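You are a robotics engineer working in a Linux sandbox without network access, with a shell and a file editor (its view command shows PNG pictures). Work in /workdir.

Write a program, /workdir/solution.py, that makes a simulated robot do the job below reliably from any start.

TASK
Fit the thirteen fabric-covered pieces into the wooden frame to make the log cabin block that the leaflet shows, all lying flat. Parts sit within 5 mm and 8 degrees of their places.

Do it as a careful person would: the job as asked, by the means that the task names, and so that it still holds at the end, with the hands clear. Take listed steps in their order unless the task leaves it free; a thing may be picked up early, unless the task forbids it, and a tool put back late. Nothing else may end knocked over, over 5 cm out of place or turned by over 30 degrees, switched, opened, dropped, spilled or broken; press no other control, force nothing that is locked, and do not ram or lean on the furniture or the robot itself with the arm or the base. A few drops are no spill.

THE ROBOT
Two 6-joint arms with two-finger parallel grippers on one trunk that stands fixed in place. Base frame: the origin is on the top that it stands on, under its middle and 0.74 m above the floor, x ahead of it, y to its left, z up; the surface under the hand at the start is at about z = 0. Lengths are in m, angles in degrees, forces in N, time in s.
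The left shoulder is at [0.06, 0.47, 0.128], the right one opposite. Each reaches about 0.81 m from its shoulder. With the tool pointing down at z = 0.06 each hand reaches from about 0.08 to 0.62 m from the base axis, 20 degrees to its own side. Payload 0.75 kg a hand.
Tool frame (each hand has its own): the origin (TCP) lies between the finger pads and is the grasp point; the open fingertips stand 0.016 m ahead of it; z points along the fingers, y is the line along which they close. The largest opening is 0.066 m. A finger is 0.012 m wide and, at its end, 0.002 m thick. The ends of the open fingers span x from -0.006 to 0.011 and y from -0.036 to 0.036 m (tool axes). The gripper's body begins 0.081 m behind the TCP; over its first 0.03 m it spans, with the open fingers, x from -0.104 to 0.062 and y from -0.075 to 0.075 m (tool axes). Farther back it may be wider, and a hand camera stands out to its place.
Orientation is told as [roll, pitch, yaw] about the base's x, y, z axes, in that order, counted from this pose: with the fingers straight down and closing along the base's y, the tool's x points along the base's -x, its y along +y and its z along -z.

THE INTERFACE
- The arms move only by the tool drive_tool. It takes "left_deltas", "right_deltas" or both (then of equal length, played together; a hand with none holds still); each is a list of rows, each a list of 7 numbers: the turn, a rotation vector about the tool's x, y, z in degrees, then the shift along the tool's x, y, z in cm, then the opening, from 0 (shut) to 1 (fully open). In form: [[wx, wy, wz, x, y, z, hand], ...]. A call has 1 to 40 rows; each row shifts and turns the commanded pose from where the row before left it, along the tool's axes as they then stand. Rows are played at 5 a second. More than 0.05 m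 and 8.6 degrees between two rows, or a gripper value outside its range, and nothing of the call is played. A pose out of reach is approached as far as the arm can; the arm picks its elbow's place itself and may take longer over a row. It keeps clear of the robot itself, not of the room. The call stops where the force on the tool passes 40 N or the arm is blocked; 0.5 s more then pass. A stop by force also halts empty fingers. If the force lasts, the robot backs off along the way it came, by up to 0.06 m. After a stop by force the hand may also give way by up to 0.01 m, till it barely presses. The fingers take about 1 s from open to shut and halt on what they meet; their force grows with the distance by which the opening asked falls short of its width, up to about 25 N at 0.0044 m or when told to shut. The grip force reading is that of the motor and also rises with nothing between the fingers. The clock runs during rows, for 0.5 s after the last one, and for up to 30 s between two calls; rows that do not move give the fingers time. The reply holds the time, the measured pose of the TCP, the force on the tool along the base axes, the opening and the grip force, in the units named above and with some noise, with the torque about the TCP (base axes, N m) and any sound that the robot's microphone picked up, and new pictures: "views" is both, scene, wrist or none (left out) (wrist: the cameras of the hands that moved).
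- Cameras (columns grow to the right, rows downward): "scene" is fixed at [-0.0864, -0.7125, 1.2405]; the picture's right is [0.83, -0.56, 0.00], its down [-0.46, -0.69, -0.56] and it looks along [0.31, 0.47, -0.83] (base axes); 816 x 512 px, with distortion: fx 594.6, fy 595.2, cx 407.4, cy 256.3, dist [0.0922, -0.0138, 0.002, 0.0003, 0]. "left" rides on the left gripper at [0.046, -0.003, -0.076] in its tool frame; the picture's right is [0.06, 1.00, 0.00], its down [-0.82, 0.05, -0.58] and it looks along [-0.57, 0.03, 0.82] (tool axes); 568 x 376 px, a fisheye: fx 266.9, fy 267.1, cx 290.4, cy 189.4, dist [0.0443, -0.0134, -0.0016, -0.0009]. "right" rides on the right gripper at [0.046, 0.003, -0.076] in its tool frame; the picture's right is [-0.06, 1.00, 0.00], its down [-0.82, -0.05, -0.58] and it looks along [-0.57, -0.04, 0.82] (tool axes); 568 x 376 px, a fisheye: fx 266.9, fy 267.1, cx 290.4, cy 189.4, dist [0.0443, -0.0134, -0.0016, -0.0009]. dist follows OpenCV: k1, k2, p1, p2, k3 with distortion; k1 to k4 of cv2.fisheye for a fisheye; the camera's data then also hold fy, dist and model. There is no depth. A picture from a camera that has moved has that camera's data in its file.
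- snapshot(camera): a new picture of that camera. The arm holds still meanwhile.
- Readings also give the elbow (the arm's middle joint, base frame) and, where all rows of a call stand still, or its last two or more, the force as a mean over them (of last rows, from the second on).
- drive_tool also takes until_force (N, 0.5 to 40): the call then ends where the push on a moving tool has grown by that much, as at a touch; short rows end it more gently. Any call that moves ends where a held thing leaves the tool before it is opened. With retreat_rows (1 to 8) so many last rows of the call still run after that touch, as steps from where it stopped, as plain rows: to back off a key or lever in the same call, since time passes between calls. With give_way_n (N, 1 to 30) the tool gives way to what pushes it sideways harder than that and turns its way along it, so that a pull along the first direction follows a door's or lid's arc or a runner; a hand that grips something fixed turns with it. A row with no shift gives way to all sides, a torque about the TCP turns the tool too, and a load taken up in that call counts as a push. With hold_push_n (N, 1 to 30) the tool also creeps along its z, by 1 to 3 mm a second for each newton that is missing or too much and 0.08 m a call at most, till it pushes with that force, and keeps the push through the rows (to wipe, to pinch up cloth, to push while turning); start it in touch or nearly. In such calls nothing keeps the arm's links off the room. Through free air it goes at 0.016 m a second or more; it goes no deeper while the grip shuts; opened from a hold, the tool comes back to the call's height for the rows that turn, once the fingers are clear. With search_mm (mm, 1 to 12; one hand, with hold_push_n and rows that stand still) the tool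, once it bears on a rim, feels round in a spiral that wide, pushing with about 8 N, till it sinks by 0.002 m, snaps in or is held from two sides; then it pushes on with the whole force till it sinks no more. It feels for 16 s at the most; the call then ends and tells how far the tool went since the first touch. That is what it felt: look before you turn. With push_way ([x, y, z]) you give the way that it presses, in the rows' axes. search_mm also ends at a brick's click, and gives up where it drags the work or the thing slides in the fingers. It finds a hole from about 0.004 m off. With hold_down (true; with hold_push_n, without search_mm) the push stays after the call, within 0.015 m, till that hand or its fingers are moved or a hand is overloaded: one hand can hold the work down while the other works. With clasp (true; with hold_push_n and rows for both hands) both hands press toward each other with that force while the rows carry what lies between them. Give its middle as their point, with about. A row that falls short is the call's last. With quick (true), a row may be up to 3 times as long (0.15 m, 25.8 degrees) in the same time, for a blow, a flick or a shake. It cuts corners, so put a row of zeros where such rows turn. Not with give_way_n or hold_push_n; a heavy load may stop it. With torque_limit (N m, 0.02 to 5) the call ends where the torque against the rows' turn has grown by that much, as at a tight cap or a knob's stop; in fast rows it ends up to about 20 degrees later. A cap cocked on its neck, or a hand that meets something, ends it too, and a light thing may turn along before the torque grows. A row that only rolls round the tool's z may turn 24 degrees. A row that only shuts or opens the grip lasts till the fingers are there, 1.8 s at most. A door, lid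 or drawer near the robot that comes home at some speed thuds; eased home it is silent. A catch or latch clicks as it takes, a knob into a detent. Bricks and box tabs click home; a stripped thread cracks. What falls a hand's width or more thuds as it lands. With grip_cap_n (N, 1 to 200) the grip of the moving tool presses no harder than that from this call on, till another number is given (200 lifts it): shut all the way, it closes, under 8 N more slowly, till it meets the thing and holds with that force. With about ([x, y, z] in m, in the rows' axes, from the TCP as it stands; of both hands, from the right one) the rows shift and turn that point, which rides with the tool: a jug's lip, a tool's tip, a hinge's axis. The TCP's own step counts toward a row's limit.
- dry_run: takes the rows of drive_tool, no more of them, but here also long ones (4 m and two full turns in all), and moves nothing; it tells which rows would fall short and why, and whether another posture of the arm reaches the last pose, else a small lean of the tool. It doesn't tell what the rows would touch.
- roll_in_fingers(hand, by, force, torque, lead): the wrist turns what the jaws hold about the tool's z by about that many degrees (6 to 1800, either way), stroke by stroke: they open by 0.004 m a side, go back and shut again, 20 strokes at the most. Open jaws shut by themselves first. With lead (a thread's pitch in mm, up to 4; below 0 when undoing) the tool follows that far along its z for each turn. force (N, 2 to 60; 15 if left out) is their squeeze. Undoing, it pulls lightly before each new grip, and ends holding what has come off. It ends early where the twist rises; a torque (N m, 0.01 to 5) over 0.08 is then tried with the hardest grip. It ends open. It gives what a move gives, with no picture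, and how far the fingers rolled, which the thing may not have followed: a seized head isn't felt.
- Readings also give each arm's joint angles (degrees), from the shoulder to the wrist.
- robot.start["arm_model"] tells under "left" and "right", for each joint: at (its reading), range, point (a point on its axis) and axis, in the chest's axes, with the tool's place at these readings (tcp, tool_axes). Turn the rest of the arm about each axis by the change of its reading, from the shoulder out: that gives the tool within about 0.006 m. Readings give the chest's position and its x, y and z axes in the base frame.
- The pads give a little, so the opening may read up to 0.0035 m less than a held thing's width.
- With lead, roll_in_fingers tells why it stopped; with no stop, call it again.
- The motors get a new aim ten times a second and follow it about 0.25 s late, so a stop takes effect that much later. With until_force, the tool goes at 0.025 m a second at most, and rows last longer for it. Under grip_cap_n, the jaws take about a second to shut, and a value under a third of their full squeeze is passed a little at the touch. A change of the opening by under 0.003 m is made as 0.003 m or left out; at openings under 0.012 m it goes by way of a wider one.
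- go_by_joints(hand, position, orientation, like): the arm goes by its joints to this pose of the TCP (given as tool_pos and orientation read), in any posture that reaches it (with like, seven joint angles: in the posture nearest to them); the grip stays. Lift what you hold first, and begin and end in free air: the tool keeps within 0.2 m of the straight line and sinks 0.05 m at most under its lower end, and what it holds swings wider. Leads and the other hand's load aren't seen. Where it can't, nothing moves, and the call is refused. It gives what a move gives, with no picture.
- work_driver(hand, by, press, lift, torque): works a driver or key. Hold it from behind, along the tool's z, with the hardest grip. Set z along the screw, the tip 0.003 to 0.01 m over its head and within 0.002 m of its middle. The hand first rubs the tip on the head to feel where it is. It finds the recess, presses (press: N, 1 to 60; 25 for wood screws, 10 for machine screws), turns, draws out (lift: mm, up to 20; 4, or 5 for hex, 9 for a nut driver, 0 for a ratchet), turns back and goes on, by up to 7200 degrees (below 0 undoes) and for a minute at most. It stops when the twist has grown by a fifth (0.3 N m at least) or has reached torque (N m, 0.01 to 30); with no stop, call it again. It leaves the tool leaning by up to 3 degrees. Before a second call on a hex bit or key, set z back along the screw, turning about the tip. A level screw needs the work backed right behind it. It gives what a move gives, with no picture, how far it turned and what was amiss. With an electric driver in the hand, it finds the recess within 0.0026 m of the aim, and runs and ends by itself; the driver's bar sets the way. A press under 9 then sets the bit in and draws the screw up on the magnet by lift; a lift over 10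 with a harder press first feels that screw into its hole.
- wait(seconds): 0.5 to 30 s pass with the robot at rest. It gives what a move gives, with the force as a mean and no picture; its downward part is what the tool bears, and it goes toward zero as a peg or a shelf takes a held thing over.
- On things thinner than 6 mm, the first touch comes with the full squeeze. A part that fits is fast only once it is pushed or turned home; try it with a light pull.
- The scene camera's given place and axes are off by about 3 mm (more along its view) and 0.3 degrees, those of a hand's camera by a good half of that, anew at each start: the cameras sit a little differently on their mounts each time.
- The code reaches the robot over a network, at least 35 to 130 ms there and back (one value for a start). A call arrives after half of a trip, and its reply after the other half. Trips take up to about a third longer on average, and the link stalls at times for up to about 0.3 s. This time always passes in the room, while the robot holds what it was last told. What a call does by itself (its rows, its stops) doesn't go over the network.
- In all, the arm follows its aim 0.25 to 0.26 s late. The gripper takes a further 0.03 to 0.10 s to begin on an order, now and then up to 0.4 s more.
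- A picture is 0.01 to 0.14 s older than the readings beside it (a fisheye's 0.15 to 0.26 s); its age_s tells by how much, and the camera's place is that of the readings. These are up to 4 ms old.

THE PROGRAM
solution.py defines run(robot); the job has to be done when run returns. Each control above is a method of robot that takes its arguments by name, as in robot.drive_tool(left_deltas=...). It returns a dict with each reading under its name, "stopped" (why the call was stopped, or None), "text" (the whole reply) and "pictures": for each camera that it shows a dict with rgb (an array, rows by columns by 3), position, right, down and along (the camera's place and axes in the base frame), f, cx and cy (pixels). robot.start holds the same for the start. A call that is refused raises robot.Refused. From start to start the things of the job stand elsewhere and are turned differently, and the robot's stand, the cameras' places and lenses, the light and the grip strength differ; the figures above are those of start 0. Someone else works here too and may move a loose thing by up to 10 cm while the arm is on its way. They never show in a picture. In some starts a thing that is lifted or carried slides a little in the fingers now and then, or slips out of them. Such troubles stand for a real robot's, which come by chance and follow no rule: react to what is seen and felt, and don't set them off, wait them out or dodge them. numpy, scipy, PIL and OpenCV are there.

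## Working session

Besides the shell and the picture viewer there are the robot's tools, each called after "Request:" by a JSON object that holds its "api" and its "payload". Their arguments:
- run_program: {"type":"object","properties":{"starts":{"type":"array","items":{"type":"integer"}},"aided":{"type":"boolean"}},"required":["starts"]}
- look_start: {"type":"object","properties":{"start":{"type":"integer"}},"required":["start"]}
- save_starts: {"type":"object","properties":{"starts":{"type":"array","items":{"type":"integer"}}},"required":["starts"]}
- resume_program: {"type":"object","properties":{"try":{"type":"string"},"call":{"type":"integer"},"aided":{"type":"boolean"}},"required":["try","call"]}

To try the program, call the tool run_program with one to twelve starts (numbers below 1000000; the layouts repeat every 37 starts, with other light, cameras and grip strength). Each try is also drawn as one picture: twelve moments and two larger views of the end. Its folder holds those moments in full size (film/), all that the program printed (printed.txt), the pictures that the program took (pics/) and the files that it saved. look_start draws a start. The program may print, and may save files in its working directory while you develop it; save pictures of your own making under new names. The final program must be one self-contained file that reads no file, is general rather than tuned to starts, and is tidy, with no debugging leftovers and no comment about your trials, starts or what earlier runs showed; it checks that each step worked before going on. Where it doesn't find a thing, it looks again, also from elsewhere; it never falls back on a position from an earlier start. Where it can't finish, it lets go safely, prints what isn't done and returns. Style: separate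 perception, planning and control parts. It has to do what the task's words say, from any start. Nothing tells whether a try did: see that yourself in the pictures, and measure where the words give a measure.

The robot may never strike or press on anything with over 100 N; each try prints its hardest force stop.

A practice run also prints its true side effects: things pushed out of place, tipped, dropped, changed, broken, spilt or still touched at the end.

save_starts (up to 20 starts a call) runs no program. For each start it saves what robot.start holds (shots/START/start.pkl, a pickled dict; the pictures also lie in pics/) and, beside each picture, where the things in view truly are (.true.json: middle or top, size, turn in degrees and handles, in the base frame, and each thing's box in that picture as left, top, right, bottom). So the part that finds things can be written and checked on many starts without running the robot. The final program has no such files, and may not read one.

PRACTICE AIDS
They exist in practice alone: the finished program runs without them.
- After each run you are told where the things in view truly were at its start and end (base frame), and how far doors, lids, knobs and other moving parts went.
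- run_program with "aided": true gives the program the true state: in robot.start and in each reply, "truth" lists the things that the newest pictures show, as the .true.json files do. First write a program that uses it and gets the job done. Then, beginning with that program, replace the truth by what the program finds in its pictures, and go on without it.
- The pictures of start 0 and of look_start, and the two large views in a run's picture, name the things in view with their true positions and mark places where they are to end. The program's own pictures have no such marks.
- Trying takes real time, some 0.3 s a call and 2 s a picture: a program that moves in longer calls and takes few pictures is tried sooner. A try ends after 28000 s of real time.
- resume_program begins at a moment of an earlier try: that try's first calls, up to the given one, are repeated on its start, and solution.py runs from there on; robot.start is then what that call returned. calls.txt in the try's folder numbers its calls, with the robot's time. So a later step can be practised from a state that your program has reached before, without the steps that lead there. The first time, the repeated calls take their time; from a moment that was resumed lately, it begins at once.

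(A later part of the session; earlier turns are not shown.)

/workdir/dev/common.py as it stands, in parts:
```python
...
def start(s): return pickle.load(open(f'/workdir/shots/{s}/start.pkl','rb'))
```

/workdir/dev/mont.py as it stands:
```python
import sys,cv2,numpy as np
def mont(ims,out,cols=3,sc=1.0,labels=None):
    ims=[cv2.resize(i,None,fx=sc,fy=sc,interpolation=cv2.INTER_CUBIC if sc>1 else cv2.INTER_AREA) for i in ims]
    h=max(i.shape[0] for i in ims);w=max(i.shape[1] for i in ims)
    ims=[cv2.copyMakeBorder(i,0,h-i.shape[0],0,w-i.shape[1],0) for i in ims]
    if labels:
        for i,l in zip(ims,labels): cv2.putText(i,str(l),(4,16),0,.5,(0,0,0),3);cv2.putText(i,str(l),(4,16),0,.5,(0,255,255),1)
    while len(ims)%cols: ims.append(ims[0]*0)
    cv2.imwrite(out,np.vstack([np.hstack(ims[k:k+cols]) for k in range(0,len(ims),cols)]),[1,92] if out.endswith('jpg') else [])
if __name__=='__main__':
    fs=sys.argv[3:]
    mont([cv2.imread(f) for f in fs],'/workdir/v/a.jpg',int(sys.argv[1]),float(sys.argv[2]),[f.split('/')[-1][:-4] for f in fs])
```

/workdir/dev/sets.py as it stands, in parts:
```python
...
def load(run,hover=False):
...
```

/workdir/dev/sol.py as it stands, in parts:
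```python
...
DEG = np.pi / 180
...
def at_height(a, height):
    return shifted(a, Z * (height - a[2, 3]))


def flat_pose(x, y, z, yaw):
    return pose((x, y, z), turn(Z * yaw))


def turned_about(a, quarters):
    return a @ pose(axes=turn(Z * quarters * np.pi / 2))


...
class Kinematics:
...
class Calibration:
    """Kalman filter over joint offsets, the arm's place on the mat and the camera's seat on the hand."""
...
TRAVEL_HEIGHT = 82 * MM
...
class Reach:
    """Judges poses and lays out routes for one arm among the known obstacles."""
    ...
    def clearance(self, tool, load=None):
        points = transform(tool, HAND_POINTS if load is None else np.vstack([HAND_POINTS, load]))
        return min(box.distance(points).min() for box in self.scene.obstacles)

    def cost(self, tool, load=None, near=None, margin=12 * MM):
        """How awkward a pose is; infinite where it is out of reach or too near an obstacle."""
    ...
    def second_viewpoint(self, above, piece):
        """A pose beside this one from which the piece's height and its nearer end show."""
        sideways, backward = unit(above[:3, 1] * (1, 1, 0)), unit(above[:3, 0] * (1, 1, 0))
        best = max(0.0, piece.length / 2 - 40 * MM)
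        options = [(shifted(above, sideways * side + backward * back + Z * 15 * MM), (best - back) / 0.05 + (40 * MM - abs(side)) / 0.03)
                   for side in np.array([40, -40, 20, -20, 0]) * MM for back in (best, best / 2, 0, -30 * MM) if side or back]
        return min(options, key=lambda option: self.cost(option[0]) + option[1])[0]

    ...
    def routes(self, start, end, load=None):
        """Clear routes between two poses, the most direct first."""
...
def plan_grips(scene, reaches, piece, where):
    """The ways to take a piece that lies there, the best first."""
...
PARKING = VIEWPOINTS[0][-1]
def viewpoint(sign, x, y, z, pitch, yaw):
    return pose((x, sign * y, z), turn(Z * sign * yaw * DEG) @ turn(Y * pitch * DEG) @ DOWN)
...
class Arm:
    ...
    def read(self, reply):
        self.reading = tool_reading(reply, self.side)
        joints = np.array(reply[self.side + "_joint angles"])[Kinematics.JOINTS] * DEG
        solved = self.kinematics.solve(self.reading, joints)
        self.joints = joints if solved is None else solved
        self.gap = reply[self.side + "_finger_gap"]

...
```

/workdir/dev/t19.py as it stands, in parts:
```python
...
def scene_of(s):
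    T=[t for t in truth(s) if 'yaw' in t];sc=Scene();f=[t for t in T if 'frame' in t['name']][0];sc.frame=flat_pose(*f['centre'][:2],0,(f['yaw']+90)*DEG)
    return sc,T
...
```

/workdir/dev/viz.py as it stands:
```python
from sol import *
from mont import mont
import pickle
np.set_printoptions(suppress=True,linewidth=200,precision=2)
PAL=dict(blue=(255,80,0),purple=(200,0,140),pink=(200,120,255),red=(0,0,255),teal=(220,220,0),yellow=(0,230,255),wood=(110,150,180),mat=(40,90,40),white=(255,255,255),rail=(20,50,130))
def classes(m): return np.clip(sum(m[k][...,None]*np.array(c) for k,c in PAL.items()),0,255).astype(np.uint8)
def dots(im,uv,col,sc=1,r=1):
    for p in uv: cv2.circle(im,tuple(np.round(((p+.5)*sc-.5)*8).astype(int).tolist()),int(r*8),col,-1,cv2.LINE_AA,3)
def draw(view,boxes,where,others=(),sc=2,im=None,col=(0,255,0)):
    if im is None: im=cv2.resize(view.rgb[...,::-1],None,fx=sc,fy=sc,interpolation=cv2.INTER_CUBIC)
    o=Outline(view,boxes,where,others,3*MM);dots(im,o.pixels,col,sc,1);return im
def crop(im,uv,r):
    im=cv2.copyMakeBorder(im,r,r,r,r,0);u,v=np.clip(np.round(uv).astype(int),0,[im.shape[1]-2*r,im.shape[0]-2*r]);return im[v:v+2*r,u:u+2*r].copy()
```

```bash
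cd /workdir && cat src/f_plan.py src/g_arm.py
```

```text
# ---------------------------------------------------------------------------
# Planning
# ---------------------------------------------------------------------------

GRIP_DEPTH = 7.5 * MM
TRAVEL_HEIGHT = 82 * MM
STRAIGHT_ELBOW = 11 * DEG
HANDOVER_COST = 3.0
LEANS = np.arange(-24, 25, 8) * DEG


def surface_points(low, high, spacing=18 * MM):
    ticks = [np.linspace(a, b, int((b - a) / spacing) + 2) for a, b in zip(low, high)]
    points = np.array(list(itertools.product(*ticks)))
    return points[(np.isclose(points, low) | np.isclose(points, high)).any(1)]


HAND_POINTS = np.vstack([
    surface_points((-0.006, -0.03, -0.02), (0.011, 0.03, 0.016)),
    surface_points((-0.015, -0.06, -0.08), (0.03, 0.06, -0.04)),
    surface_points((-0.04, -0.075, -0.13), (0.065, 0.075, -0.08)),
    surface_points((-0.115, -0.035, -0.17), (-0.04, 0.035, -0.08)),
    surface_points((-0.045, -0.045, -0.24), (0.045, 0.045, -0.13))])


def grip_pose(piece_pose, lean=0.0, along=0.0, roll=0.0):
    """The tool's pose for gripping a piece across its width. It may lean along the piece and roll about it."""
    tips = pose((along, 0, PIECE_HEIGHT / 2 - GRIP_DEPTH), turn(X * roll) @ turn(Y * lean) @ DOWN)
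    return piece_pose @ tips @ pose(-Z * FINGERTIP)


def load_points(piece, held):
    return transform(held, surface_points(-piece.box.size / 2, piece.box.size / 2))


def without_roll(piece_pose):
    """The pose to which shutting fingers turn a piece that leans on its long edge."""
    along = piece_pose[:3, 0]
    across = unit(np.cross(Z, along))
    return pose(piece_pose[:3, 3], np.column_stack([along, across, np.cross(along, across)]))


def eased(count):
    return (1 - np.cos(np.linspace(0, np.pi, count + 1)[1:])) / 2


def line(start, end, fractions):
    step = difference(end, start)
    return [nudged(start, step * fraction) for fraction in fractions]


def slow_line(start, end, shift=1.5 * MM, angle=2 * DEG):
    step = difference(end, start)
    count = int(max(np.linalg.norm(step[:3]) / shift, np.linalg.norm(step[3:]) / angle)) + 1
    return line(start, end, np.arange(1, count + 1) / count)


def eased_line(start, end, shift=12 * MM):
    step = difference(end, start)
    return line(start, end, eased(int(max(np.linalg.norm(step[:3]) / shift, np.linalg.norm(step[3:]) / (3.5 * DEG))) + 2))


class Reach:
    """Judges poses and lays out routes for one arm among the known obstacles."""

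    def __init__(self, calibration, scene):
        self.calibration, self.kinematics, self.scene = calibration, calibration.kinematics, scene

    def clearance(self, tool, load=None):
        points = transform(tool, HAND_POINTS if load is None else np.vstack([HAND_POINTS, load]))
        return min(box.distance(points).min() for box in self.scene.obstacles)

    def cost(self, tool, load=None, near=None, margin=12 * MM):
        """How awkward a pose is; infinite where it is out of reach or too near an obstacle."""
        clearance = self.clearance(tool, load)
        joints = self.calibration.joints(tool, near) if clearance >= margin else None
        if joints is None:
            return np.inf
        limits, bend = self.kinematics.limits, joints[2] - STRAIGHT_ELBOW
        if bend < 15 * DEG or (joints < limits[:, 0] + 4 * DEG).any() or (joints > limits[:, 1] - 4 * DEG).any():
            return np.inf
        return float(ramp(bend, 40 * DEG, 15 * DEG) + ramp(clearance, 35 * MM, 12 * MM)
                     + 0.5 * ramp(abs(joints[5]), 130 * DEG, 175 * DEG))

    def visit_cost(self, tools, load=None):
        """The cost of coming down from the travel height through these poses."""
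        worst = 0.0
        for tool in [*tools, at_height(tools[0], TRAVEL_HEIGHT)]:
            worst = max(worst, self.cost(tool, load) if worst < np.inf else worst)
        return worst

    def second_viewpoint(self, above, piece):
        """A pose beside this one from which the piece's height and its nearer end show."""
        sideways, backward = unit(above[:3, 1] * (1, 1, 0)), unit(above[:3, 0] * (1, 1, 0))
        best = max(0.0, piece.length / 2 - 40 * MM)
        options = [(shifted(above, sideways * side + backward * back + Z * 15 * MM), (best - back) / 0.05 + (40 * MM - abs(side)) / 0.03)
                   for side in np.array([40, -40, 20, -20, 0]) * MM for back in (best, best / 2, 0, -30 * MM) if side or back]
        return min(options, key=lambda option: self.cost(option[0]) + option[1])[0]

    def arc(self, start, end, inward, upward):
        """Poses along a swing about the shoulder that bulges inward and upward by so much."""
        shoulder, sign = self.kinematics.points[0], self.kinematics.sign
        places = np.array([start[:3, 3], end[:3, 3]]) - shoulder
        radius, heading = np.hypot(places[:, 0], places[:, 1]), np.arctan2(places[:, 1], places[:, 0])
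        roll = [self.kinematics.guess(tool)[5] for tool in (start, end)]
        yaw = yaw_of(start) + np.array([0, sign * (roll[1] - roll[0]) + heading[1] - heading[0]])
        leans = [turn_vector(turn(-Z * angle) @ tool[:3, :3] @ DOWN @ turn(Z * np.pi)) for angle, tool in zip(yaw, (start, end))]
        length = np.linalg.norm([np.ptp(radius), np.ptp(heading) * radius.max(), np.ptp(places[:, 2])]) + abs(inward) + upward
        count = int(max(length / (22 * MM), (np.ptp(yaw) + np.linalg.norm(leans[1] - leans[0])) / (4.5 * DEG))) + 3
        poses = []
        for fraction in eased(count):
            mix, bulge = np.array([1 - fraction, fraction]), np.sin(np.pi * fraction)
            place = turn(Z * (mix @ heading)) @ X * (mix @ radius - inward * bulge) + Z * (mix @ places[:, 2] + upward * bulge)
            poses.append(pose(shoulder + place, turn(Z * (mix @ yaw)) @ turn(mix @ leans) @ turn(Z * np.pi) @ DOWN))
        return poses

    def routes(self, start, end, load=None):
        """Clear routes between two poses, the most direct first."""
        margin = min(12 * MM, self.clearance(start, load) - MM, self.clearance(end, load) - MM)
        for upward, inward in itertools.product((0, 0.08), (0, 0.03, 0.06, -0.05, 0.1, 0.15, -0.1, 0.2)):
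            poses = self.arc(start, end, inward, upward)
            if all(self.cost(tool, load, margin=margin) < np.inf for tool in poses[2:-1:2]):
                yield poses


def insertion_poses(scene, piece):
    """The held piece's poses from above its slot until it is level inside it.

    One end dips in, short of its wall, is pushed against that wall, and keeps
    pushing while the other end comes down. Between walls on all sides, a corner dips.
    """
    slot, (low_rim, high_rim, _, inner_rim) = scene.slot(piece), scene.rims(piece)
    enclosed = inner_rim > FRAME_FLOOR + MM
    dip, back = (3.2 + 0.3 * piece.cells) * MM, -(3.5 + 0.4 * piece.cells) * MM
    pitch = np.arcsin(max(0.0, high_rim - low_rim + 2 * dip) / piece.length)
    roll = np.arcsin(2 * dip / CELL) * enclosed
    corner = np.array([piece.length, CELL, -PIECE_HEIGHT]) / 2

    def posed(along, outward, height, tilt):
        place = transform(slot, corner + (along, outward, 0))
        axes = slot[:3, :3] @ turn(np.array([-roll, pitch, 0]) * tilt)
        return pose(np.r_[place[:2], height], axes) @ pose(-corner)

    push = np.array([2.5, 3.5]) * MM
    outward = push if enclosed else (0.8 * back, 0.8 * back)
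    return [posed(back, back, FRAME_FLOOR + PIECE_HEIGHT + 6 * MM, 1),
            posed(back, back, low_rim - dip, 1),
            posed(push[0], outward[0], low_rim - dip, 1),
            posed(push[1], outward[1], min(low_rim, high_rim) - dip - MM, 0)]


def release_pose(scene, piece, level, held):
    """The tool's pose with the piece against the outer wall, as deep as the floor and the fingertips allow."""
    slot, rims = scene.slot(piece), scene.rims(piece)
    place = transform(slot, (1.5 * MM, 2.5 * MM, 0))
    tool = pose(place, level[:3, :3]) @ inverse(held)
    tips = transform(tool, [[-6 * MM, 0, FINGERTIP], [6 * MM, 0, FINGERTIP]])[:, 2].min()
    return shifted(tool, Z * max(MM, max(rims[2:]) + MM - tips))


@dataclass
class Grip:
    """How an arm takes a piece."""

    cost: float
    side: str
    quarters: int
    lean: float
    along: float
    roll: float

    def tool(self, piece_pose):
        return grip_pose(without_roll(piece_pose), self.lean, self.along, self.roll)


def finger_room(neighbours, tool):
    """The room beside a gripped piece for the fingertips."""
    tips = transform(tool, list(itertools.product((-6 * MM, 6 * MM), (-CELL / 2, CELL / 2), (FINGERTIP,))))
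    return min(box.distance(tips).min() for box in neighbours if box.material != "wood")


def placings(scene, reach, piece, held):
    """The cost and the quarter turns of each way in which the held piece can go into its slot."""
    poses, load = insertion_poses(scene, piece), load_points(piece, held)
    costs = [(reach.visit_cost([turned_about(poses[step], quarters) @ inverse(held) for step in (0, 3)], load), quarters)
             for quarters in piece.turns]
    return sorted(option for option in costs if option[0] < np.inf)


def plan_grips(scene, reaches, piece, where):
    """The ways to take a piece that lies there, the best first."""
    neighbours, grips = scene.neighbours(piece), []
    offsets = (0.0, -0.2 * piece.length, 0.2 * piece.length) if piece.cells > 2 else (0.0,)
    for (side, reach), lean, along in itertools.product(reaches.items(), LEANS, offsets):
        placing = None
        for quarters, roll in itertools.product(piece.turns, np.array([0, -14, 14]) * DEG):
            tool = grip_pose(without_roll(turned_about(where, quarters)), lean, along, roll)
            cost = reach.visit_cost([tool])
            if cost < np.inf:
                placing = placing or placings(scene, reach, piece, inverse(grip_pose(np.eye(4), lean, along))) + [(HANDOVER_COST, None)]
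                cost += (lean / (16 * DEG)) ** 2 + 1.2 * bool(along) + 2.5 * bool(roll)
                cost += 4 * ramp(finger_room(neighbours, tool), 11 * MM, 3 * MM)
                grips.append(Grip(cost + min(placing[0][0], HANDOVER_COST), side, quarters, lean, along, roll))
    return sorted(grips, key=lambda grip: grip.cost)


def resting_places(scene, reaches, side, piece, held):
    """Free places on the mat where one arm can put a piece down for a better grip, the best first."""
    top, places = scene.top, []
    mat = top.materials["mat"].copy()
    for box in scene.neighbours(piece) + scene.obstacles:
        mat[box.distance(top.points) < 15 * MM] = 0
    for yaw in np.arange(0, 180, 30) * DEG:
        free = top.mean(mat, yaw, (0, 0), (piece.length + 20 * MM, CELL + 30 * MM))[::8, ::8] > 0.9
        places += [flat_pose(x, y, PIECE_HEIGHT / 2, yaw) for x, y, _ in top.points[::8, ::8][free]]
    best_grips = [(reach, inverse(grip_pose(np.eye(4), lean))) for reach in reaches.values() for lean in LEANS]
    onward = sorted(((options[0][0] + tilt_of(grip) / (16 * DEG), index) for index, (reach, grip) in enumerate(best_grips)
                     for options in [placings(scene, reach, piece, grip)] if options))[:4]
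    rated = []
    for place in sorted(places, key=lambda place: np.linalg.norm(place[:2, 3] - scene.frame[:2, 3]))[:400:2]:
        turned = [turned_about(place, quarters) for quarters in piece.turns]
        put, place = min(((reaches[side].visit_cost([option @ inverse(held)], load_points(piece, held)), option) for option in turned),
                         key=lambda option: option[0])
        if put < np.inf:
            take = min((cost + best_grips[index][0].visit_cost([option @ inverse(best_grips[index][1])])
                        for cost, index in onward for option in turned), default=np.inf)
            rated.append((put + min(take, 10), place))
    return [place for _, place in sorted(rated, key=lambda option: option[0])]


def pressing_poses(scene, reaches, piece):
    """The arms and poses for pressing a piece's higher end home with shut fingers, the best first."""
    slot, (_, ahead, behind) = scene.slot(piece), scene.misfit(piece, piece.pose)
    spot = slot @ pose(X * (piece.length - CELL) / 2 * np.clip((ahead - behind) / (3 * MM), -1, 1))
    options = [(side, grip_pose(turned_about(spot, quarters), lean), lean) for side in reaches for quarters in range(4) for lean in LEANS]
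    options = [(reaches[side].visit_cost([tool]) + abs(lean) / (8 * DEG), side, tool) for side, tool, lean in options]
    return [(side, tool) for cost, side, tool in sorted(options, key=lambda option: option[0]) if cost < np.inf]


# For two rounds of looking: the left tool's x, y and z, and its pitch and yaw in degrees. The right arm mirrors them.
VIEWPOINTS = (((0.33, 0.13, 0.22, 0, 0), (0.21, 0.10, 0.24, 0, 0), (0.15, 0.21, 0.24, 26, 0),
               (0.22, 0.32, 0.24, 0, 0), (0.43, 0.31, 0.24, 0, 0), (0.31, 0.48, 0.24, 0, 0)),
              ((0.39, 0.09, 0.19, 0, 0), (0.27, 0.08, 0.19, 0, 0), (0.16, 0.12, 0.2, 10, 0), (0.13, 0.24, 0.2, 15, -30),
               (0.27, 0.27, 0.19, 0, 0), (0.46, 0.35, 0.19, 0, 0), (0.42, 0.52, 0.19, 0, 0), (0.28, 0.55, 0.2, 15, 0)))
PARKING = VIEWPOINTS[0][-1]


def viewpoint(sign, x, y, z, pitch, yaw):
    return pose((x, sign * y, z), turn(Z * sign * yaw * DEG) @ turn(Y * pitch * DEG) @ DOWN)
# ---------------------------------------------------------------------------
# Control: one arm
# ---------------------------------------------------------------------------

class Trouble(Exception):
    """A step could not be made or did not work."""


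class Friction:
    """Learns how far each joint trails its command: a sag, plus friction against the way it last moved."""

    def __init__(self):
        self.state = np.array([[0, 0.2], [0.4, 0.7], [0, 0.55], [0, 0.2], [0, 0.25], [0, 0.25]]) * DEG
        self.covariance = np.tile(np.diag([0.4 * DEG, 0.12 * DEG]) ** 2, (6, 1, 1))

    def lag(self, way):
        return self.state[:, 0] + self.state[:, 1] * way

    def learn(self, way, lag, travel):
        self.covariance += np.diag([0.02 * DEG + min(0.01 * travel, 0.2 * DEG), 0.01 * DEG]) ** 2
        slope = np.c_[np.ones(6), way]
        spread = np.einsum("jab,jb->ja", self.covariance, slope)
        noise = 0.05 * DEG + min(0.01 * travel, 0.15 * DEG)
        gain = spread / ((spread * slope).sum(1, keepdims=True) + noise ** 2)
        self.state += gain * (lag - self.lag(way))[:, None]
        self.covariance -= gain[:, :, None] * spread[:, None, :]


class Arm:
    def __init__(self, robot, side, scene):
        self.robot, self.side = robot, side
        self.kinematics = Kinematics(robot.start, side)
        self.aim = tool_reading(robot.start, side)
        self.calibration = Calibration(self.kinematics, inverse(self.aim) @ View(robot.start["pictures"][side]).pose)
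        self.reach = Reach(self.calibration, scene)
        self.friction = Friction()
        self.way = np.zeros(6)
        self.opening = FULL_OPENING
        self.mat = self.held = None
        self.read(robot.start)

    def read(self, reply):
        self.reading = tool_reading(reply, self.side)
        joints = np.array(reply[self.side + "_joint angles"])[Kinematics.JOINTS] * DEG
        solved = self.kinematics.solve(self.reading, joints)
        self.joints = joints if solved is None else solved
        self.gap = reply[self.side + "_finger_gap"]

    @property
    def tool(self):
        return self.calibration.tool(self.joints)

    @property
    def grips(self):
        return self.opening == 0 and self.gap > 15 * MM

    def develop(self, picture):
        """The view of a picture just taken; it also refines the calibration."""
        view = View(picture)
        view.pose = self.tool @ self.calibration.mount
        located = locate_on_grid(view)
        view.on_grid = located is not None and self.calibration.update(self.joints, *located)
        view.pose = self.tool @ self.calibration.mount
        view.mask_fingers(self.calibration.mount, self.gap)
        mat = mat_colour(view.rgb) if view.on_grid or self.mat is None else None
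        self.mat = self.mat if mat is None else mat
        view.materials = material_maps(view.rgb, self.mat)
        return view

    def look(self):
        return self.develop(self.robot.snapshot(camera=self.side)["pictures"][self.side])

    def rows(self, path, longest=1):
        """Rows that lead the joints through these true poses in spite of their lag, the last aim, and the joints' ways."""
        rows, aim, way, joints, anchor = [], self.aim, self.way, self.joints, self.joints
        for tool in path:
            joints = self.calibration.joints(tool, joints)
            if joints is None:
                raise Trouble("out of reach")
            moves = np.abs(joints - anchor) > 0.04 * DEG
            way, anchor = np.where(moves, np.sign(joints - anchor), way), np.where(moves, joints, anchor)
            target = self.kinematics.forward(joints + self.friction.lag(way))
            step = difference(target, aim)
            parts = int(max(np.linalg.norm(step[:3]) / (48 * MM), np.linalg.norm(step[3:]) / (8.3 * DEG)) / longest) + 1
            for target in line(aim, target, np.arange(1, parts + 1) / parts):
                local = inverse(aim) @ target
                rows.append([*(turn_vector(local[:3, :3]) / DEG).tolist(), *(local[:3, 3] * 100).tolist(),
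                             float(self.opening / FULL_OPENING)])
                aim = target
        return rows, aim, way

    def can_follow(self, path):
        """Asks the robot whether it would meet itself or fall short on this path."""
        try:
            rows = self.rows(path[::-1][::len(path) // 20 + 1][::-1], longest=10)[0]
            return "short" not in self.robot.dry_run(**{self.side + "_deltas": rows})["text"]
        except (Trouble, self.robot.Refused):
            return False

    def play(self, rows):
        for first in range(0, len(rows), 40):
            reply = self.robot.drive_tool(**{self.side + "_deltas": rows[first:first + 40]})
            self.read(reply)
            if reply["stopped"] or "short" in reply["text"] or "out of reach" in reply["text"]:
                self.aim, self.way = self.reading, np.zeros(6)
                raise Trouble(reply["stopped"] or "fell short")

    def still_rows(self, count):
        return [[0.0] * 6 + [float(self.opening / FULL_OPENING)]] * count

    def follow(self, path, rest=1, touching=False):
        before = self.joints
        rows, self.aim, self.way = self.rows(path)
        self.play(rows + self.still_rows(rest))
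        aimed = self.kinematics.solve(self.aim, self.joints)
        if aimed is not None and not touching:
            self.friction.learn(self.way, aimed - self.joints, np.abs(self.joints - before).max())

    def move(self, tool, rest=1, touching=False):
        self.follow(eased_line(self.tool, tool), rest, touching)

    def rise(self):
        if self.tool[2, 3] < TRAVEL_HEIGHT - 8 * MM:
            self.move(at_height(self.tool, TRAVEL_HEIGHT))

    def route(self, tool, load=None, onward=()):
        """A clear route to the pose, from which the poses onward can be reached too; None if there is none."""
        self.rise()
        routes = itertools.islice(self.reach.routes(self.tool, tool, load), 4)
        return next((path for path in routes if self.can_follow(path[::2] + [tool] + [end for end in onward for _ in range(3)])), None)

    def travel(self, tool, load=None, onward=()):
        """Goes there if it can; returns whether it did."""
        path = self.route(tool, load, onward)
        if path is not None:
            self.follow(path)
        return path is not None

    def settle(self, tool, shift=MM, angle=0.5 * DEG, tries=3):
        """Corrects the pose in free air until it is that near."""
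        for _ in range(tries):
            miss = difference(tool, self.tool)
            if np.linalg.norm(miss[:3] * (1, 1, 0.7)) < shift and np.linalg.norm(miss[3:] * (0.7, 0.7, 1)) < angle:
                return
            self.follow(line(self.tool, tool, (0.3, 0.6, 0.85, 1)), rest=0)

    def slide(self, start, end, deepest=3 * MM):
        """Moves slowly while touching, then aims up to so much lower or higher until the height is right."""
        self.follow(slow_line(start, end), rest=0, touching=True)
        trim = 0.0
        for _ in range(4):
            miss = end[2, 3] - self.tool[2, 3]
            if abs(miss) < 1.2 * MM or abs(trim) >= deepest:
                return
            trim = np.clip(trim + 0.6 * miss, -deepest, deepest)
            self.follow([shifted(end, Z * trim)], rest=0, touching=True)

    def set_opening(self, opening):
        self.opening = opening
        self.play(self.still_rows(1))
```

```bash
cd /workdir && cat src/h_job.py; cat dev/wrap.py; cat dev/replay.py
```

```text
# ---------------------------------------------------------------------------
# Control: the job
# ---------------------------------------------------------------------------

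def note(*args, **kw):
    pass


class Job:
    def __init__(self, robot):
        self.scene = Scene()
        self.arms = {side: Arm(robot, side, self.scene) for side in ("left", "right")}
        self.reaches = {side: arm.reach for side, arm in self.arms.items()}
        self.arms_agree = False
        for side, arm in self.arms.items():
            arm.develop(robot.start["pictures"][side])

    def park(self, arm):
        goal = viewpoint(arm.kinematics.sign, *PARKING)
        if np.linalg.norm(goal[:3, 3] - arm.tool[:3, 3]) > 0.05 and not arm.travel(goal):
            raise Trouble("no clear way to park an arm")

    def use(self, side):
        """The arm on that side, with the other one out of its way."""
        self.park(self.arms["right" if side == "left" else "left"])
        return self.arms[side]

    def match_origins(self, views):
        """Makes both arms count the grid's cells from the same one, by the frame that both see."""
        left, right = (find_frame(views[side], frame_boxes()) for side in ("left", "right"))
        self.arms_agree = left is not None and right is not None
        if self.arms_agree:
            shift = np.round((left - right)[:3, 3] / GRID_PITCH) * GRID_PITCH
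            self.arms["right"].calibration.shift_origin(shift)
            for view in views["right"]:
                view.pose = shifted(view.pose, shift)

    def survey(self):
        """Looks over the table, and again from elsewhere if something is missing."""
        views = {side: [] for side in self.arms}
        for viewpoints in VIEWPOINTS:
            for side in self.arms:
                arm = self.use(side)
                arm.opening = FULL_OPENING
                views[side] += [arm.look() for spot in viewpoints if arm.travel(viewpoint(arm.kinematics.sign, *spot))]
            if not self.arms_agree:
                self.match_origins(views)
            if self.arms_agree and self.scene.take_stock(views["left"] + views["right"]):
                break
        note("survey", scene=self.scene)

    def examine(self, piece, views):
        """Measures a piece where it should lie, and forgets that place if it isn't there."""
        scene, guess = self.scene, piece.pose
        if np.linalg.norm(guess[:2, 3] - scene.frame[:2, 3]) < FRAME_INNER * 0.7:
            scene.track_frame(views, [piece.box.placed(guess)])
        neighbours = scene.neighbours(piece)
        fit = fit_lying(views, piece, guess, neighbours)
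        cover = coverage(views, piece, fit.pose, neighbours)
        note("piece", views=views, fit=fit, boxes=[piece.box], guess=guess, others=neighbours, cover=cover)
        if fit.quality < 0.45 or fit.quality + cover < 0.9 or fit.pose[2, 3] < PIECE_HEIGHT / 2 - 4 * MM:
            piece.pose, piece.missed_at = None, (*piece.missed_at, guess[:3, 3])
            raise Trouble("it is not where it was expected")
        piece.pose = fit.pose

    def approach(self, piece):
        """Brings the best arm above the piece, measures the piece from two sides and notes its print."""
        for grip in plan_grips(self.scene, self.reaches, piece, piece.pose)[:12]:
            arm, tool = self.use(grip.side), grip.tool(turned_about(piece.pose, grip.quarters))
            above = at_height(tool, max(TRAVEL_HEIGHT, tool[2, 3] + 35 * MM))
            arm.opening = FULL_OPENING
            if arm.travel(arm.reach.second_viewpoint(above, piece), onward=[above, tool]):
                note("plan", piece=str(piece), grip=grip)
                views = [arm.look()]
                arm.move(above)
                views.append(arm.look())
                expected = piece.pose = turned_about(piece.pose, grip.quarters)
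                piece.marks = None
                self.examine(piece, views)
                piece.pose = min((turned_about(piece.pose, quarters) for quarters in piece.turns),
                                 key=lambda option: np.linalg.norm(difference(option, expected)))
                piece.marks = pattern_marks(views[1], piece.box.placed(piece.pose))
                return arm, grip
        piece.pose = None
        raise Trouble("no arm reaches it")

    def look_at_hand(self, arm, piece, over_frame=False):
        """Measures how the piece sits in the fingers, and where the frame is."""
        view, scene = arm.look(), self.scene
        tracked = not over_frame or scene.track_frame([view], [piece.box.placed(arm.tool @ arm.held)])
        fit = fit_held(view, piece, arm.tool @ arm.held, scene.neighbours(piece))
        note("held", views=[view], fit=fit, boxes=[piece.box], guess=arm.tool @ arm.held, tool=arm.tool, others=scene.neighbours(piece))
        if not arm.grips or fit.quality < 0.45:
            raise Trouble("it does not sit in the fingers as it should")
        arm.held = inverse(arm.tool) @ fit.pose
        return tracked

    def pick(self, arm, piece, grip):
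        tool, neighbours = grip.tool(piece.pose), self.scene.neighbours(piece)
        tips = transform(tool, list(itertools.product((-6 * MM, 6 * MM), (-16 * MM, 16 * MM), (FINGERTIP,))))
        tool = shifted(tool, Z * np.clip(top_height(self.scene.block(self.scene.frame), tips) + MM - tips[:, 2].min(), 0, 4 * MM))
        arm.opening = CELL + np.clip(2 * (finger_room(neighbours, tool) - 3 * MM), 6 * MM, 11 * MM)
        arm.move(shifted(tool, Z * 14 * MM), rest=0)
        arm.settle(shifted(tool, Z * 14 * MM), 1.5 * MM, DEG)
        arm.move(tool, rest=0)
        arm.settle(tool, 1.5 * MM, DEG, 2)
        arm.set_opening(0)
        note("shut", gap=arm.gap, miss=difference(arm.tool, tool))
        if not CELL - 4 * MM < arm.gap < CELL + MM:
            raise Trouble("the fingers did not shut on its sides")
        held = inverse(arm.tool) @ piece.pose
        along = unit(held[:3, 0] * (1, 0, 1))
        arm.held = pose(held[:3, 3] * (1, 0, 1), np.column_stack([along, Y, np.cross(along, Y)]))
        arm.move(at_height(tool, max(TRAVEL_HEIGHT, tool[2, 3] + 35 * MM)))
        self.look_at_hand(arm, piece)

    def let_go(self, arm, piece):
        if arm.held is not None:
            piece.pose, arm.held = arm.tool @ arm.held, None
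        arm.set_opening(CELL + 6 * MM)
        arm.rise()

    def put_down(self, arm, piece, places):
        """Puts the held piece at the first of these places that the arm reaches."""
        for place in places:
            tool = place @ inverse(arm.held)
            if arm.travel(at_height(tool, TRAVEL_HEIGHT), load_points(piece, arm.held), [tool]):
                arm.move(shifted(tool, Z * 4 * MM), rest=0)
                arm.slide(shifted(tool, Z * 4 * MM), tool)
                note("put down", miss=difference(arm.tool, tool))
                return self.let_go(arm, piece)
        raise Trouble("there is no place to put it down")

    def try_insertion(self, arm, piece, quarters):
        """Works the held piece into its slot; backs out again and returns False if it doesn't go in."""
        scene = self.scene

        def tools():
            return [turned_about(step, quarters) @ inverse(arm.held) for step in insertion_poses(scene, piece)]

        arm.move(tools()[0])
        self.look_at_hand(arm, piece, over_frame=True)
        above, dipped, pushed, level = tools()
        arm.settle(above)
        note("step", k="above", end=above, arm=arm, piece=piece)
        arm.follow(slow_line(above, dipped), rest=0)
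        arm.settle(dipped, 1.5 * MM, DEG, 2)
        note("step", k="dipped", end=dipped, arm=arm, piece=piece)
        if arm.tool[2, 3] < dipped[2, 3] + 2.5 * MM:
            home = release_pose(scene, piece, level @ arm.held, arm.held)
            for k, start, end, deepest in (("pushed", dipped, pushed, 2 * MM), ("level", pushed, level, 3 * MM), ("home", level, home, 6 * MM)):
                arm.slide(start, end, deepest)
                note("step", k=k, end=end, arm=arm, piece=piece)
            arm.play(arm.still_rows(1))
            self.look_at_hand(arm, piece, over_frame=True)
            note("inside", misfit=np.round(np.array(scene.misfit(piece, arm.tool @ arm.held)) / MM, 1), rims=scene.rims(piece))
            if scene.is_inside(piece, arm.tool @ arm.held):
                return True
        arm.follow(slow_line(arm.tool, at_height(arm.tool, above[2, 3] + 3 * MM), 2.5 * MM), touching=True)
        self.look_at_hand(arm, piece, over_frame=True)
        return False

    def insert(self, arm, piece):
        """Puts the held piece into its slot, or down where a better grip can be had."""
        scene = self.scene
        depth = PIECE_HEIGHT / 2 - transform(inverse(arm.held), Z * FINGERTIP)[2]
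        for _, quarters in placings(scene, arm.reach, piece, arm.held) if 3 * MM < depth < 12 * MM else ():
            steps = [turned_about(step, quarters) @ inverse(arm.held) for step in insertion_poses(scene, piece)]
            if arm.travel(at_height(steps[0], TRAVEL_HEIGHT + 10 * MM), load_points(piece, arm.held), steps[1::2]):
                if not self.look_at_hand(arm, piece, over_frame=True):
                    self.put_down(arm, piece, [without_roll(piece.pose)])
                    piece.pose = None
                    raise Trouble("the frame is not where it was")
                if any(self.try_insertion(arm, piece, quarters) for _ in range(3)):
                    self.let_go(arm, piece)
                    piece.pose = turned_about(scene.slot(piece), quarters)
                    return self.inspect(arm, piece)
                break
        self.put_down(arm, piece, resting_places(scene, self.reaches, arm.side, piece, arm.held)[:15])

    def inspect(self, arm, piece):
        arm.set_opening(FULL_OPENING)
        views = [arm.look()]
        if arm.travel(arm.reach.second_viewpoint(arm.tool, piece)):
            views.append(arm.look())
        self.examine(piece, views)

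    def press_home(self, piece):
        for side, tool in pressing_poses(self.scene, self.reaches, piece)[:8]:
            arm = self.use(side)
            if arm.travel(at_height(tool, TRAVEL_HEIGHT), onward=[tool]):
                arm.set_opening(0)
                above = shifted(tool, Z * 24 * MM)
                arm.move(above)
                arm.settle(above, 1.5 * MM, DEG)
                arm.follow(slow_line(above, tool), touching=True)
                note("pressed", miss=difference(arm.tool, tool))
                arm.move(at_height(tool, TRAVEL_HEIGHT))
                piece.pose = min((turned_about(self.scene.slot(piece), quarters) for quarters in piece.turns),
                                 key=lambda option: np.linalg.norm(difference(option, piece.pose)))
                return self.inspect(arm, piece)

    def attempt(self, piece):
        scene = self.scene
        if piece.pose is None:
            self.survey()
        if piece.pose is None:
            raise Trouble("it was not found")
        arm, grip = self.approach(piece)
        if not scene.is_seated(piece):
            self.pick(arm, piece, grip)
            self.insert(arm, piece)
        if scene.is_inside(piece, piece.pose) and not scene.is_seated(piece):
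            self.press_home(piece)
        note("result", piece=str(piece), misfit=np.round(np.array(scene.misfit(piece, piece.pose)) / MM, 1))
        piece.fitted = scene.is_seated(piece)

    def free_hands(self, piece):
        """Puts down what is held, opens the hands and lifts them."""
        for arm in self.arms.values():
            if arm.grips and arm.held is not None:
                arm.rise()
                try:
                    self.put_down(arm, piece, resting_places(self.scene, self.reaches, arm.side, piece, arm.held)[:15])
                except Trouble:
                    pass
            if arm.held is not None and not arm.grips:
                piece.pose = arm.held = None
            if arm.opening == 0:
                self.let_go(arm, piece)
            arm.rise()

    def fit(self, piece):
        """Fits one piece, recovering from what goes wrong; returns whether it is in."""
        for _ in range(8):
            try:
                self.free_hands(piece)
                self.attempt(piece)
            except Trouble as trouble:
                print(f"Trying again with the {piece}: {trouble}.")
                note("trouble", piece=str(piece), why=str(trouble))
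            if piece.fitted:
                return True
        return False


def run(robot):
    job = Job(robot)
    for piece in job.scene.pieces:
        if not job.fit(piece):
            break
    try:
        job.free_hands(piece)
        for arm in job.arms.values():
            job.park(arm)
    except Trouble as trouble:
        print(f"The hands could not be parked: {trouble}.")
    if job.scene.loose:
        print("Not fitted:", ", ".join(map(str, job.scene.loose)))
"""Practice wrapper: runs sol.run with logging."""
import traceback,time,types,os
import rec
from viz import *
import sol
def fmt(d): return '[%4.1f %4.1f %4.1f|%5.2f %5.2f %5.2f]'%(*d[:3]/MM,*d[3:]/DEG)
def hook(robot,out='.',pictures=True,stream=None):
    log=stream or open(out+'/notes.txt','w')
    def note(tag,**k):
        s='%d t%.0f %s'%(robot.n,robot.last['clock'],tag)
        if tag=='candidate': s+=' %s %s h%.2f q%.2f c%.2f'%(k['piece'],np.round(k['fit'].pose[:3,3]*1000),k['height'],k['fit'].quality,k['cover'])
        elif tag=='survey': s+=' missing %s'%[str(p) for p in k['scene'].loose if p.pose is None]
        elif tag.startswith('find'): s+=' q%.2f %s %.1f'%(k['fit'].quality,np.round(k['fit'].pose[:2,3]*1000),yaw_of(k['fit'].pose)/DEG)
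        elif tag=='plan': g=k['grip'];s+=' %s %s cost %.1f lean %.0f along %.0f roll %.0f'%(k['piece'],g.side,g.cost,g.lean/DEG,g.along/MM,g.roll/DEG)
        elif 'fit' in k:
            f=k['fit'];A=np.kron(np.eye(2),k['guess'][:3,:3]);s+=' q%.2f n%d g%s '%(f.quality,f.support,''.join('%d'%v.on_grid for v in k['views']))+fmt(A.T@difference(f.pose,k['guess']))
            if 'cover' in k: s+=' c%.2f'%k['cover']
            if 'tool' in k: h=inverse(k['tool'])@f.pose;s+=' hand '+fmt(np.r_[h[:3,3],turn_vector(h[:3,:3]@DOWN)])
            if pictures: cv2.imwrite(out+'/n%03d_%s.jpg'%(robot.n,tag),np.hstack([draw(v,k['boxes'],f.pose,k.get('others',())) for v in k['views']]))
        elif tag=='step':
            arm=k['arm'];ax=arm.reach.scene.slot(k['piece'])[:3,:3];A=np.kron(np.eye(2),ax)
            s+=' %s %s F%s'%(k['k'],fmt(A.T@difference(arm.tool@arm.held,k['end']@arm.held)),np.round(ax.T@robot.last[arm.side+'_force']))
        else: s+=' '+' '.join(fmt(v) if n=='miss' else '%s=%s'%(n,v) for n,v in k.items())
        print(s,file=log,flush=True)
    sol.note=note
def run(robot):
    robot=rec.Rec(robot);hook(robot)
    sol.print=lambda *a:print(*a,file=open('said.txt','a'))
    try: sol.run(robot)
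    except Exception: traceback.print_exc(file=open('said.txt','a'));raise
import sys,rec,wrap,sol,os
os.makedirs('/workdir/v/replay',exist_ok=True)
r=rec.Replay(sys.argv[1]);wrap.hook(r,'/workdir/v/replay',len(sys.argv)>2,sys.stdout)
try: sol.run(r)
except rec.End as e: print(e)
```

```bash
cd /workdir && grep -n -E "trouble|result|survey|plan|put down" runs/011_start0/notes.txt | cut -c1-150 | head -70; cat dev/rec.py; cat dev/t19.py; cat dev/common.py
```

```text
45:38 t44 survey missing []
46:40 t74 plan blue 7-cell piece left cost 2.3 lean -16 along -35 roll 0
67:88 t144 result piece=blue 7-cell piece misfit=[ 2.9  1.2 -0.3]
68:93 t159 plan blue 6-cell piece left cost 0.0 lean 0 along 0 roll 0
86:125 t198 result piece=blue 6-cell piece misfit=[0.9 0.3 0.5]
87:129 t211 plan pink 6-cell piece right cost 0.0 lean 0 along 0 roll 0
108:176 t267 result piece=pink 6-cell piece misfit=[4.  0.5 0.7]
109:178 t269 plan pink 6-cell piece right cost 2.8 lean 0 along 0 roll 0
128:205 t297 result piece=pink 6-cell piece misfit=[1.  0.8 0.8]
129:207 t307 plan pink 5-cell piece right cost 2.9 lean 24 along 0 roll 0
147:235 t346 result piece=pink 5-cell piece misfit=[0.8 0.1 0.2]
148:238 t359 plan purple 5-cell piece right cost 0.0 lean 0 along 0 roll 0
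166:267 t392 result piece=purple 5-cell piece misfit=[0.7 0.8 0.1]
167:269 t398 plan purple 4-cell piece right cost 0.2 lean 0 along 0 roll 0
185:299 t430 result piece=purple 4-cell piece misfit=[0.7 1.3 0.1]
186:301 t439 plan yellow 4-cell piece right cost 0.0 lean 0 along 0 roll 0
204:336 t481 result piece=yellow 4-cell piece misfit=[ 0.7  0.4 -0.6]
205:338 t486 plan yellow 3-cell piece right cost 0.0 lean 0 along 0 roll 0
223:370 t522 result piece=yellow 3-cell piece misfit=[1.6 0.7 0.7]
224:375 t540 plan teal 3-cell piece left cost 1.5 lean -16 along 0 roll 0
242:409 t584 result piece=teal 3-cell piece misfit=[ 1.5 -0.4  1.3]
243:413 t598 plan teal 2-cell piece right cost 0.0 lean 0 along 0 roll 0
261:447 t636 result piece=teal 2-cell piece misfit=[1.8 0.5 1.6]
262:451 t648 plan white 2-cell piece left cost 0.3 lean -8 along 0 roll 0
292:497 t702 result piece=white 2-cell piece misfit=[ 0.6 -0.3  0.7]
293:497 t702 trouble piece=white 1-cell piece why=no arm reaches it
301:533 t745 survey missing []
302:533 t745 trouble piece=white 1-cell piece why=no arm reaches it
310:569 t793 survey missing []
311:569 t793 trouble piece=white 1-cell piece why=no arm reaches it
319:605 t841 survey missing []
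320:605 t841 trouble piece=white 1-cell piece why=no arm reaches it
328:641 t888 survey missing []
329:641 t888 trouble piece=white 1-cell piece why=no arm reaches it
337:677 t935 survey missing []
338:677 t935 trouble piece=white 1-cell piece why=no arm reaches it
346:713 t983 survey missing []
347:713 t983 trouble piece=white 1-cell piece why=no arm reaches it
356:749 t1032 survey missing []
357:749 t1032 trouble piece=white 1-cell piece why=no arm reaches it
"""Recording proxy and offline replay."""
import pickle,numpy as np,cv2,zlib
def pack(r):
    r=dict(r)
    if r.get('pictures'):
        r['pictures']={k:{**p,'rgb':cv2.imencode('.png',np.ascontiguousarray(p['rgb']))[1]} for k,p in r['pictures'].items()}
    return r
def unpack(r):
    r=dict(r)
    if r.get('pictures'):
        r['pictures']={k:{**p,'rgb':cv2.imdecode(p['rgb'],1)} for k,p in r['pictures'].items()}
    return r
class Rec:
    def __init__(s,robot):
        s.robot=robot;s.start=robot.start;s.Refused=robot.Refused;s.f=open('log.pkl','wb');pickle.dump(('start',{},pack(s.start)),s.f);s.n=0;s.last=s.start
    def __getattr__(s,name):
        def call(**kw):
            s.n+=1
            try: r=getattr(s.robot,name)(**kw)
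            except s.Refused as e:
                pickle.dump((name,kw,str(e)),s.f);s.f.flush();raise
            pickle.dump((name,kw,pack(r)),s.f);s.f.flush()
            if 'clock' in r: s.last=r
            if r.get('truth'): s.truth=r['truth']
            return r
        return call
def calls(run):
    with open(f'/workdir/runs/{run}/log.pkl','rb') as f:
        while True:
            try: yield pickle.load(f)
            except EOFError: return
class End(BaseException): pass
class Replay:
    class Refused(Exception): pass
    def __init__(s,run):
        s.it=calls(run);s.start=unpack(next(s.it)[2]);s.n=0;s.last=s.start
    def __getattr__(s,name):
        def call(**kw):
            s.n+=1
            try: n,k,r=next(s.it)
            except StopIteration: raise End('log ends')
            if n!=name: raise End(f'diverged at {s.n}: {name} vs {n}')
            if isinstance(r,str): raise s.Refused(r)
            if 'clock' in r: s.last=r
            if r.get('truth'): s.truth=r['truth']
            return unpack(r)
        return call
from viz import *
from common import *
import sys,time
def scene_of(s):
    T=[t for t in truth(s) if 'yaw' in t];sc=Scene();f=[t for t in T if 'frame' in t['name']][0];sc.frame=flat_pose(*f['centre'][:2],0,(f['yaw']+90)*DEG)
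    return sc,T
for s in range(int(sys.argv[1]),37,2):
    sc,T=scene_of(s);st=start(s)
    l=[t for t in T if 'leaflet' in t['name']]
    sc.leaflet=flat_pose(*l[0]['centre'][:2],0,(l[0]['yaw']+90)*DEG)@pose((-.0915,0,0)) if l else flat_pose(.48 if s in(2,25,29) else .52,np.clip(sc.frame[1,3],-.04,.06),0,0)
    R={}
    for side in('left','right'):
        R[side]=Reach(Calibration(Kinematics(st,side),np.eye(4)),sc)
    P=[t for t in T if 'fabric' in t['name']];out=[];t0=time.time()
    opts={p:[flat_pose(*t['centre'],t['yaw']*DEG) for t in P if round(t['size'][0]/CELL)==p.cells] for p in sc.pieces};used={}
    for p in sc.pieces: k=used.get(p.cells,s//2%2 if p.cells<7 else 0);p.pose=opts[p][k];used[p.cells]=1-k
    for p in sc.pieces:
        G=plan_grips(sc,R,p,p.pose)
        if not G: out.append('%s%d NONE %s'%(p.fabric[:2],p.cells,p.pose[:2,3]))
        else:
            g=G[0]
            if g.cost>2: out.append('%s%d %.1f %s%d%s%s%s'%(p.fabric[:2],p.cells,g.cost,g.side[0],round(g.lean/DEG),'o'*bool(g.along),'r'*bool(g.roll),'S'*(g.placing is None)))
        p.fitted=True
    print(s,'|'.join(out),'%.0fs'%(time.time()-t0),flush=True)
import pickle,cv2,numpy as np,json
def truth(s):
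    T={}
    for c in ['scene','left','right']:
        for t in json.load(open(f'/workdir/shots/{s}/pics/000_{c}.true.json'))['things']:
            T[(t['name'],tuple(t.get('centre',t.get('top',[0]))))]=t
    return list(T.values())
def start(s): return pickle.load(open(f'/workdir/shots/{s}/start.pkl','rb'))
```

```bash
cd /workdir && python3 - <<'E'
import json
t=json.load(open('shots/0/pics/000_scene.true.json')) if __import__('os').path.exists('shots/0/pics/000_scene.true.json') else None
print(json.dumps(t)[:2500])
E
ls shots/0 shots/0/pics
```

```text
{"time_s": 0.0, "things": [{"name": "block frame", "centre": [0.35, -0.04, 0.01], "size": [0.211, 0.211, 0.02], "yaw": -90.0, "tilt": 0, "foot_top_z": [0.0, 0.02], "box": [343, 229, 462, 303]}, {"name": "fabric square", "centre": [0.393, 0.299, 0.016], "size": [0.025, 0.025, 0.02], "yaw": 6.0, "tilt": 0, "foot_top_z": [0.006, 0.026], "box": [340, 165, 349, 176]}, {"name": "fabric square", "centre": [0.031, -0.108, 0.01], "size": [0.025, 0.025, 0.02], "yaw": -37.0, "tilt": 0, "foot_top_z": [0.0, 0.02], "box": [294, 345, 307, 360]}, {"name": "short fabric log", "centre": [0.512, 0.351, 0.01], "size": [0.05, 0.025, 0.02], "yaw": 5.0, "tilt": 0, "foot_top_z": [0.0, 0.02], "box": [365, 134, 382, 151]}, {"name": "short fabric log", "centre": [0.312, -0.407, 0.016], "size": [0.05, 0.025, 0.02], "yaw": -90.0, "tilt": 0, "foot_top_z": [0.006, 0.026], "box": [471, 376, 494, 403]}, {"name": "short fabric log", "centre": [0.344, 0.365, 0.015], "size": [0.075, 0.025, 0.02], "yaw": -83.0, "tilt": 8, "foot_top_z": [0.0, 0.031], "box": [307, 152, 331, 173]}, {"name": "short fabric log", "centre": [0.361, -0.221, 0.016], "size": [0.075, 0.025, 0.02], "yaw": -88.0, "tilt": 0, "foot_top_z": [0.006, 0.026], "box": [435, 299, 464, 330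]}, {"name": "long fabric log", "centre": [0.252, -0.478, 0.014], "size": [0.1, 0.025, 0.02], "yaw": -94.0, "tilt": 4, "foot_top_z": [0.0, 0.027], "box": [462, 409, 500, 459]}, {"name": "long fabric log", "centre": [0.213, -0.284, 0.014], "size": [0.1, 0.025, 0.02], "yaw": -120.0, "tilt": 7, "foot_top_z": [0.0, 0.029], "box": [415, 376, 419, 393]}, {"name": "long fabric log", "centre": [0.437, -0.318, 0.016], "size": [0.125, 0.025, 0.02], "yaw": -15.0, "tilt": 0, "foot_top_z": [0.006, 0.026], "box": [474, 315, 529, 344]}, {"name": "long fabric log", "centre": [0.197, 0.144, 0.01], "size": [0.125, 0.025, 0.02], "yaw": -51.0, "tilt": 0, "foot_top_z": [0.0, 0.02], "box": [286, 231, 336, 254]}, {"name": "long fabric log", "centre": [0.312, -0.273, 0.016], "size": [0.15, 0.025, 0.02], "yaw": -90.0, "tilt": 0, "foot_top_z": [0.006, 0.026], "box": [434, 321, 470, 372]}, {"name": "long fabric log", "centre": [0.505, 0.292, 0.013], "size": [0.15, 0.025, 0.02], "yaw": -169.0, "tilt": 2, "foot_top_z": [0.0, 0.026], "box": [360, 138, 403, 173]}, {"name": "long fabric log", "centre": [0.352, 0.169, 0.016], "size": [0.175, 0.025, 0.02], "yaw": -45.0, "tilt": 0, "foot_top_z": [0.006, 0.026], "box": [325, 197, 390, 218]}, {"name": "small design board", "centre": 
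shots/0:
pics
start.pkl

shots/0/pics:
000_left.json
000_left.png
000_left.true.json
000_right.json
000_right.png
000_right.true.json
000_scene.json
000_scene.png
000_scene.true.json
```

```bash
cd /workdir && python3 - <<'E'
import json
t=json.load(open('shots/0/pics/000_scene.true.json'))
for x in t['things'][14:]: print(x)
print([k for k in t])
E
cd dev && cat > t20.py <<'E'
from viz import *
from common import *
import sys,time
exec(open('t19.py').read().split('for s in range')[0].split('import sys,time')[1])
s=0
sc,T=scene_of(s);st=start(s)
sc.leaflet=flat_pose(.52,-.04,0,0)
R={side:Reach(Calibration(Kinematics(st,side),np.eye(4)),sc) for side in('left','right')}
p=sc.pieces[11]
for q in sc.pieces[:11]: q.fitted=True
p.pose=flat_pose(.031,-.108,.01,-37*DEG)
G=plan_grips(sc,R,p,p.pose)
for g in G[:14]:
    tool=g.tool(turned_about(p.pose,g.quarters));r=R[g.side]
    above=at_height(tool,TRAVEL_HEIGHT)
    v=r.second_viewpoint(above,p)
    print(g,round(r.clearance(tool)*1000),round(r.clearance(above)*1000),r.cost(v),len(list(r.routes(viewpoint(r.kinematics.sign,*PARKING),v))))
E
python3 t20.py
```

```text
{'name': 'small design board', 'centre': [0.358, 0.23, 0.003], 'size': [0.26, 0.17, 0.006], 'yaw': -85.0, 'tilt': 0, 'foot_top_z': [0.0, 0.006], 'box': [296, 153, 391, 241]}
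{'name': 'large design board', 'centre': [0.34, -0.315, 0.003], 'size': [0.26, 0.225, 0.006], 'yaw': -90.0, 'tilt': 0, 'foot_top_z': [0.0, 0.006], 'box': [421, 287, 543, 429]}
['time_s', 'things']
Grip(cost=np.float64(2.878613233566284), side='right', quarters=0, lean=np.float64(0.4188790204786391), along=0.0, roll=np.float64(0.0)) 21 21 0.09474082291126251 16
Grip(cost=np.float64(3.2764488458633423), side='right', quarters=1, lean=np.float64(-0.13962634015954636), along=0.0, roll=np.float64(0.24434609527920614)) 23 23 0.0 16
Grip(cost=np.float64(3.668850377202034), side='right', quarters=1, lean=np.float64(-0.2792526803190927), along=0.0, roll=np.float64(0.24434609527920614)) 31 35 0.0 16
Grip(cost=np.float64(3.744463086128235), side='right', quarters=2, lean=np.float64(-0.13962634015954636), along=0.0, roll=np.float64(-0.24434609527920614)) 12 12 0.0 15
Grip(cost=np.float64(4.1857025027275085), side='right', quarters=2, lean=np.float64(-0.2792526803190927), along=0.0, roll=np.float64(-0.24434609527920614)) 19 19 0.0 16
Grip(cost=np.float64(4.363133549690247), side='right', quarters=3, lean=np.float64(0.2792526803190927), along=0.0, roll=np.float64(-0.24434609527920614)) 16 16 0.1597641408443451 16
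Grip(cost=np.float64(4.391536355018616), side='right', quarters=0, lean=np.float64(0.2792526803190927), along=0.0, roll=np.float64(0.24434609527920614)) 14 14 0.012607087381184101 16
Grip(cost=np.float64(4.903929963707924), side='right', quarters=1, lean=np.float64(-0.4188790204786391), along=0.0, roll=np.float64(0.24434609527920614)) 31 39 0.0 16
Grip(cost=np.float64(5.049663037061691), side='right', quarters=3, lean=np.float64(0.4188790204786391), along=0.0, roll=np.float64(-0.24434609527920614)) 28 30 0.0 16
Grip(cost=np.float64(5.10106885433197), side='right', quarters=2, lean=np.float64(-0.4188790204786391), along=0.0, roll=np.float64(-0.24434609527920614)) 27 33 0.0 16
Grip(cost=np.float64(5.20350381731987), side='right', quarters=0, lean=np.float64(0.4188790204786391), along=0.0, roll=np.float64(0.24434609527920614)) 25 26 0.0 16
Grip(cost=np.float64(5.329034745693207), side='right', quarters=0, lean=np.float64(0.4188790204786391), along=0.0, roll=np.float64(-0.24434609527920614)) 22 22 0.0 16
```

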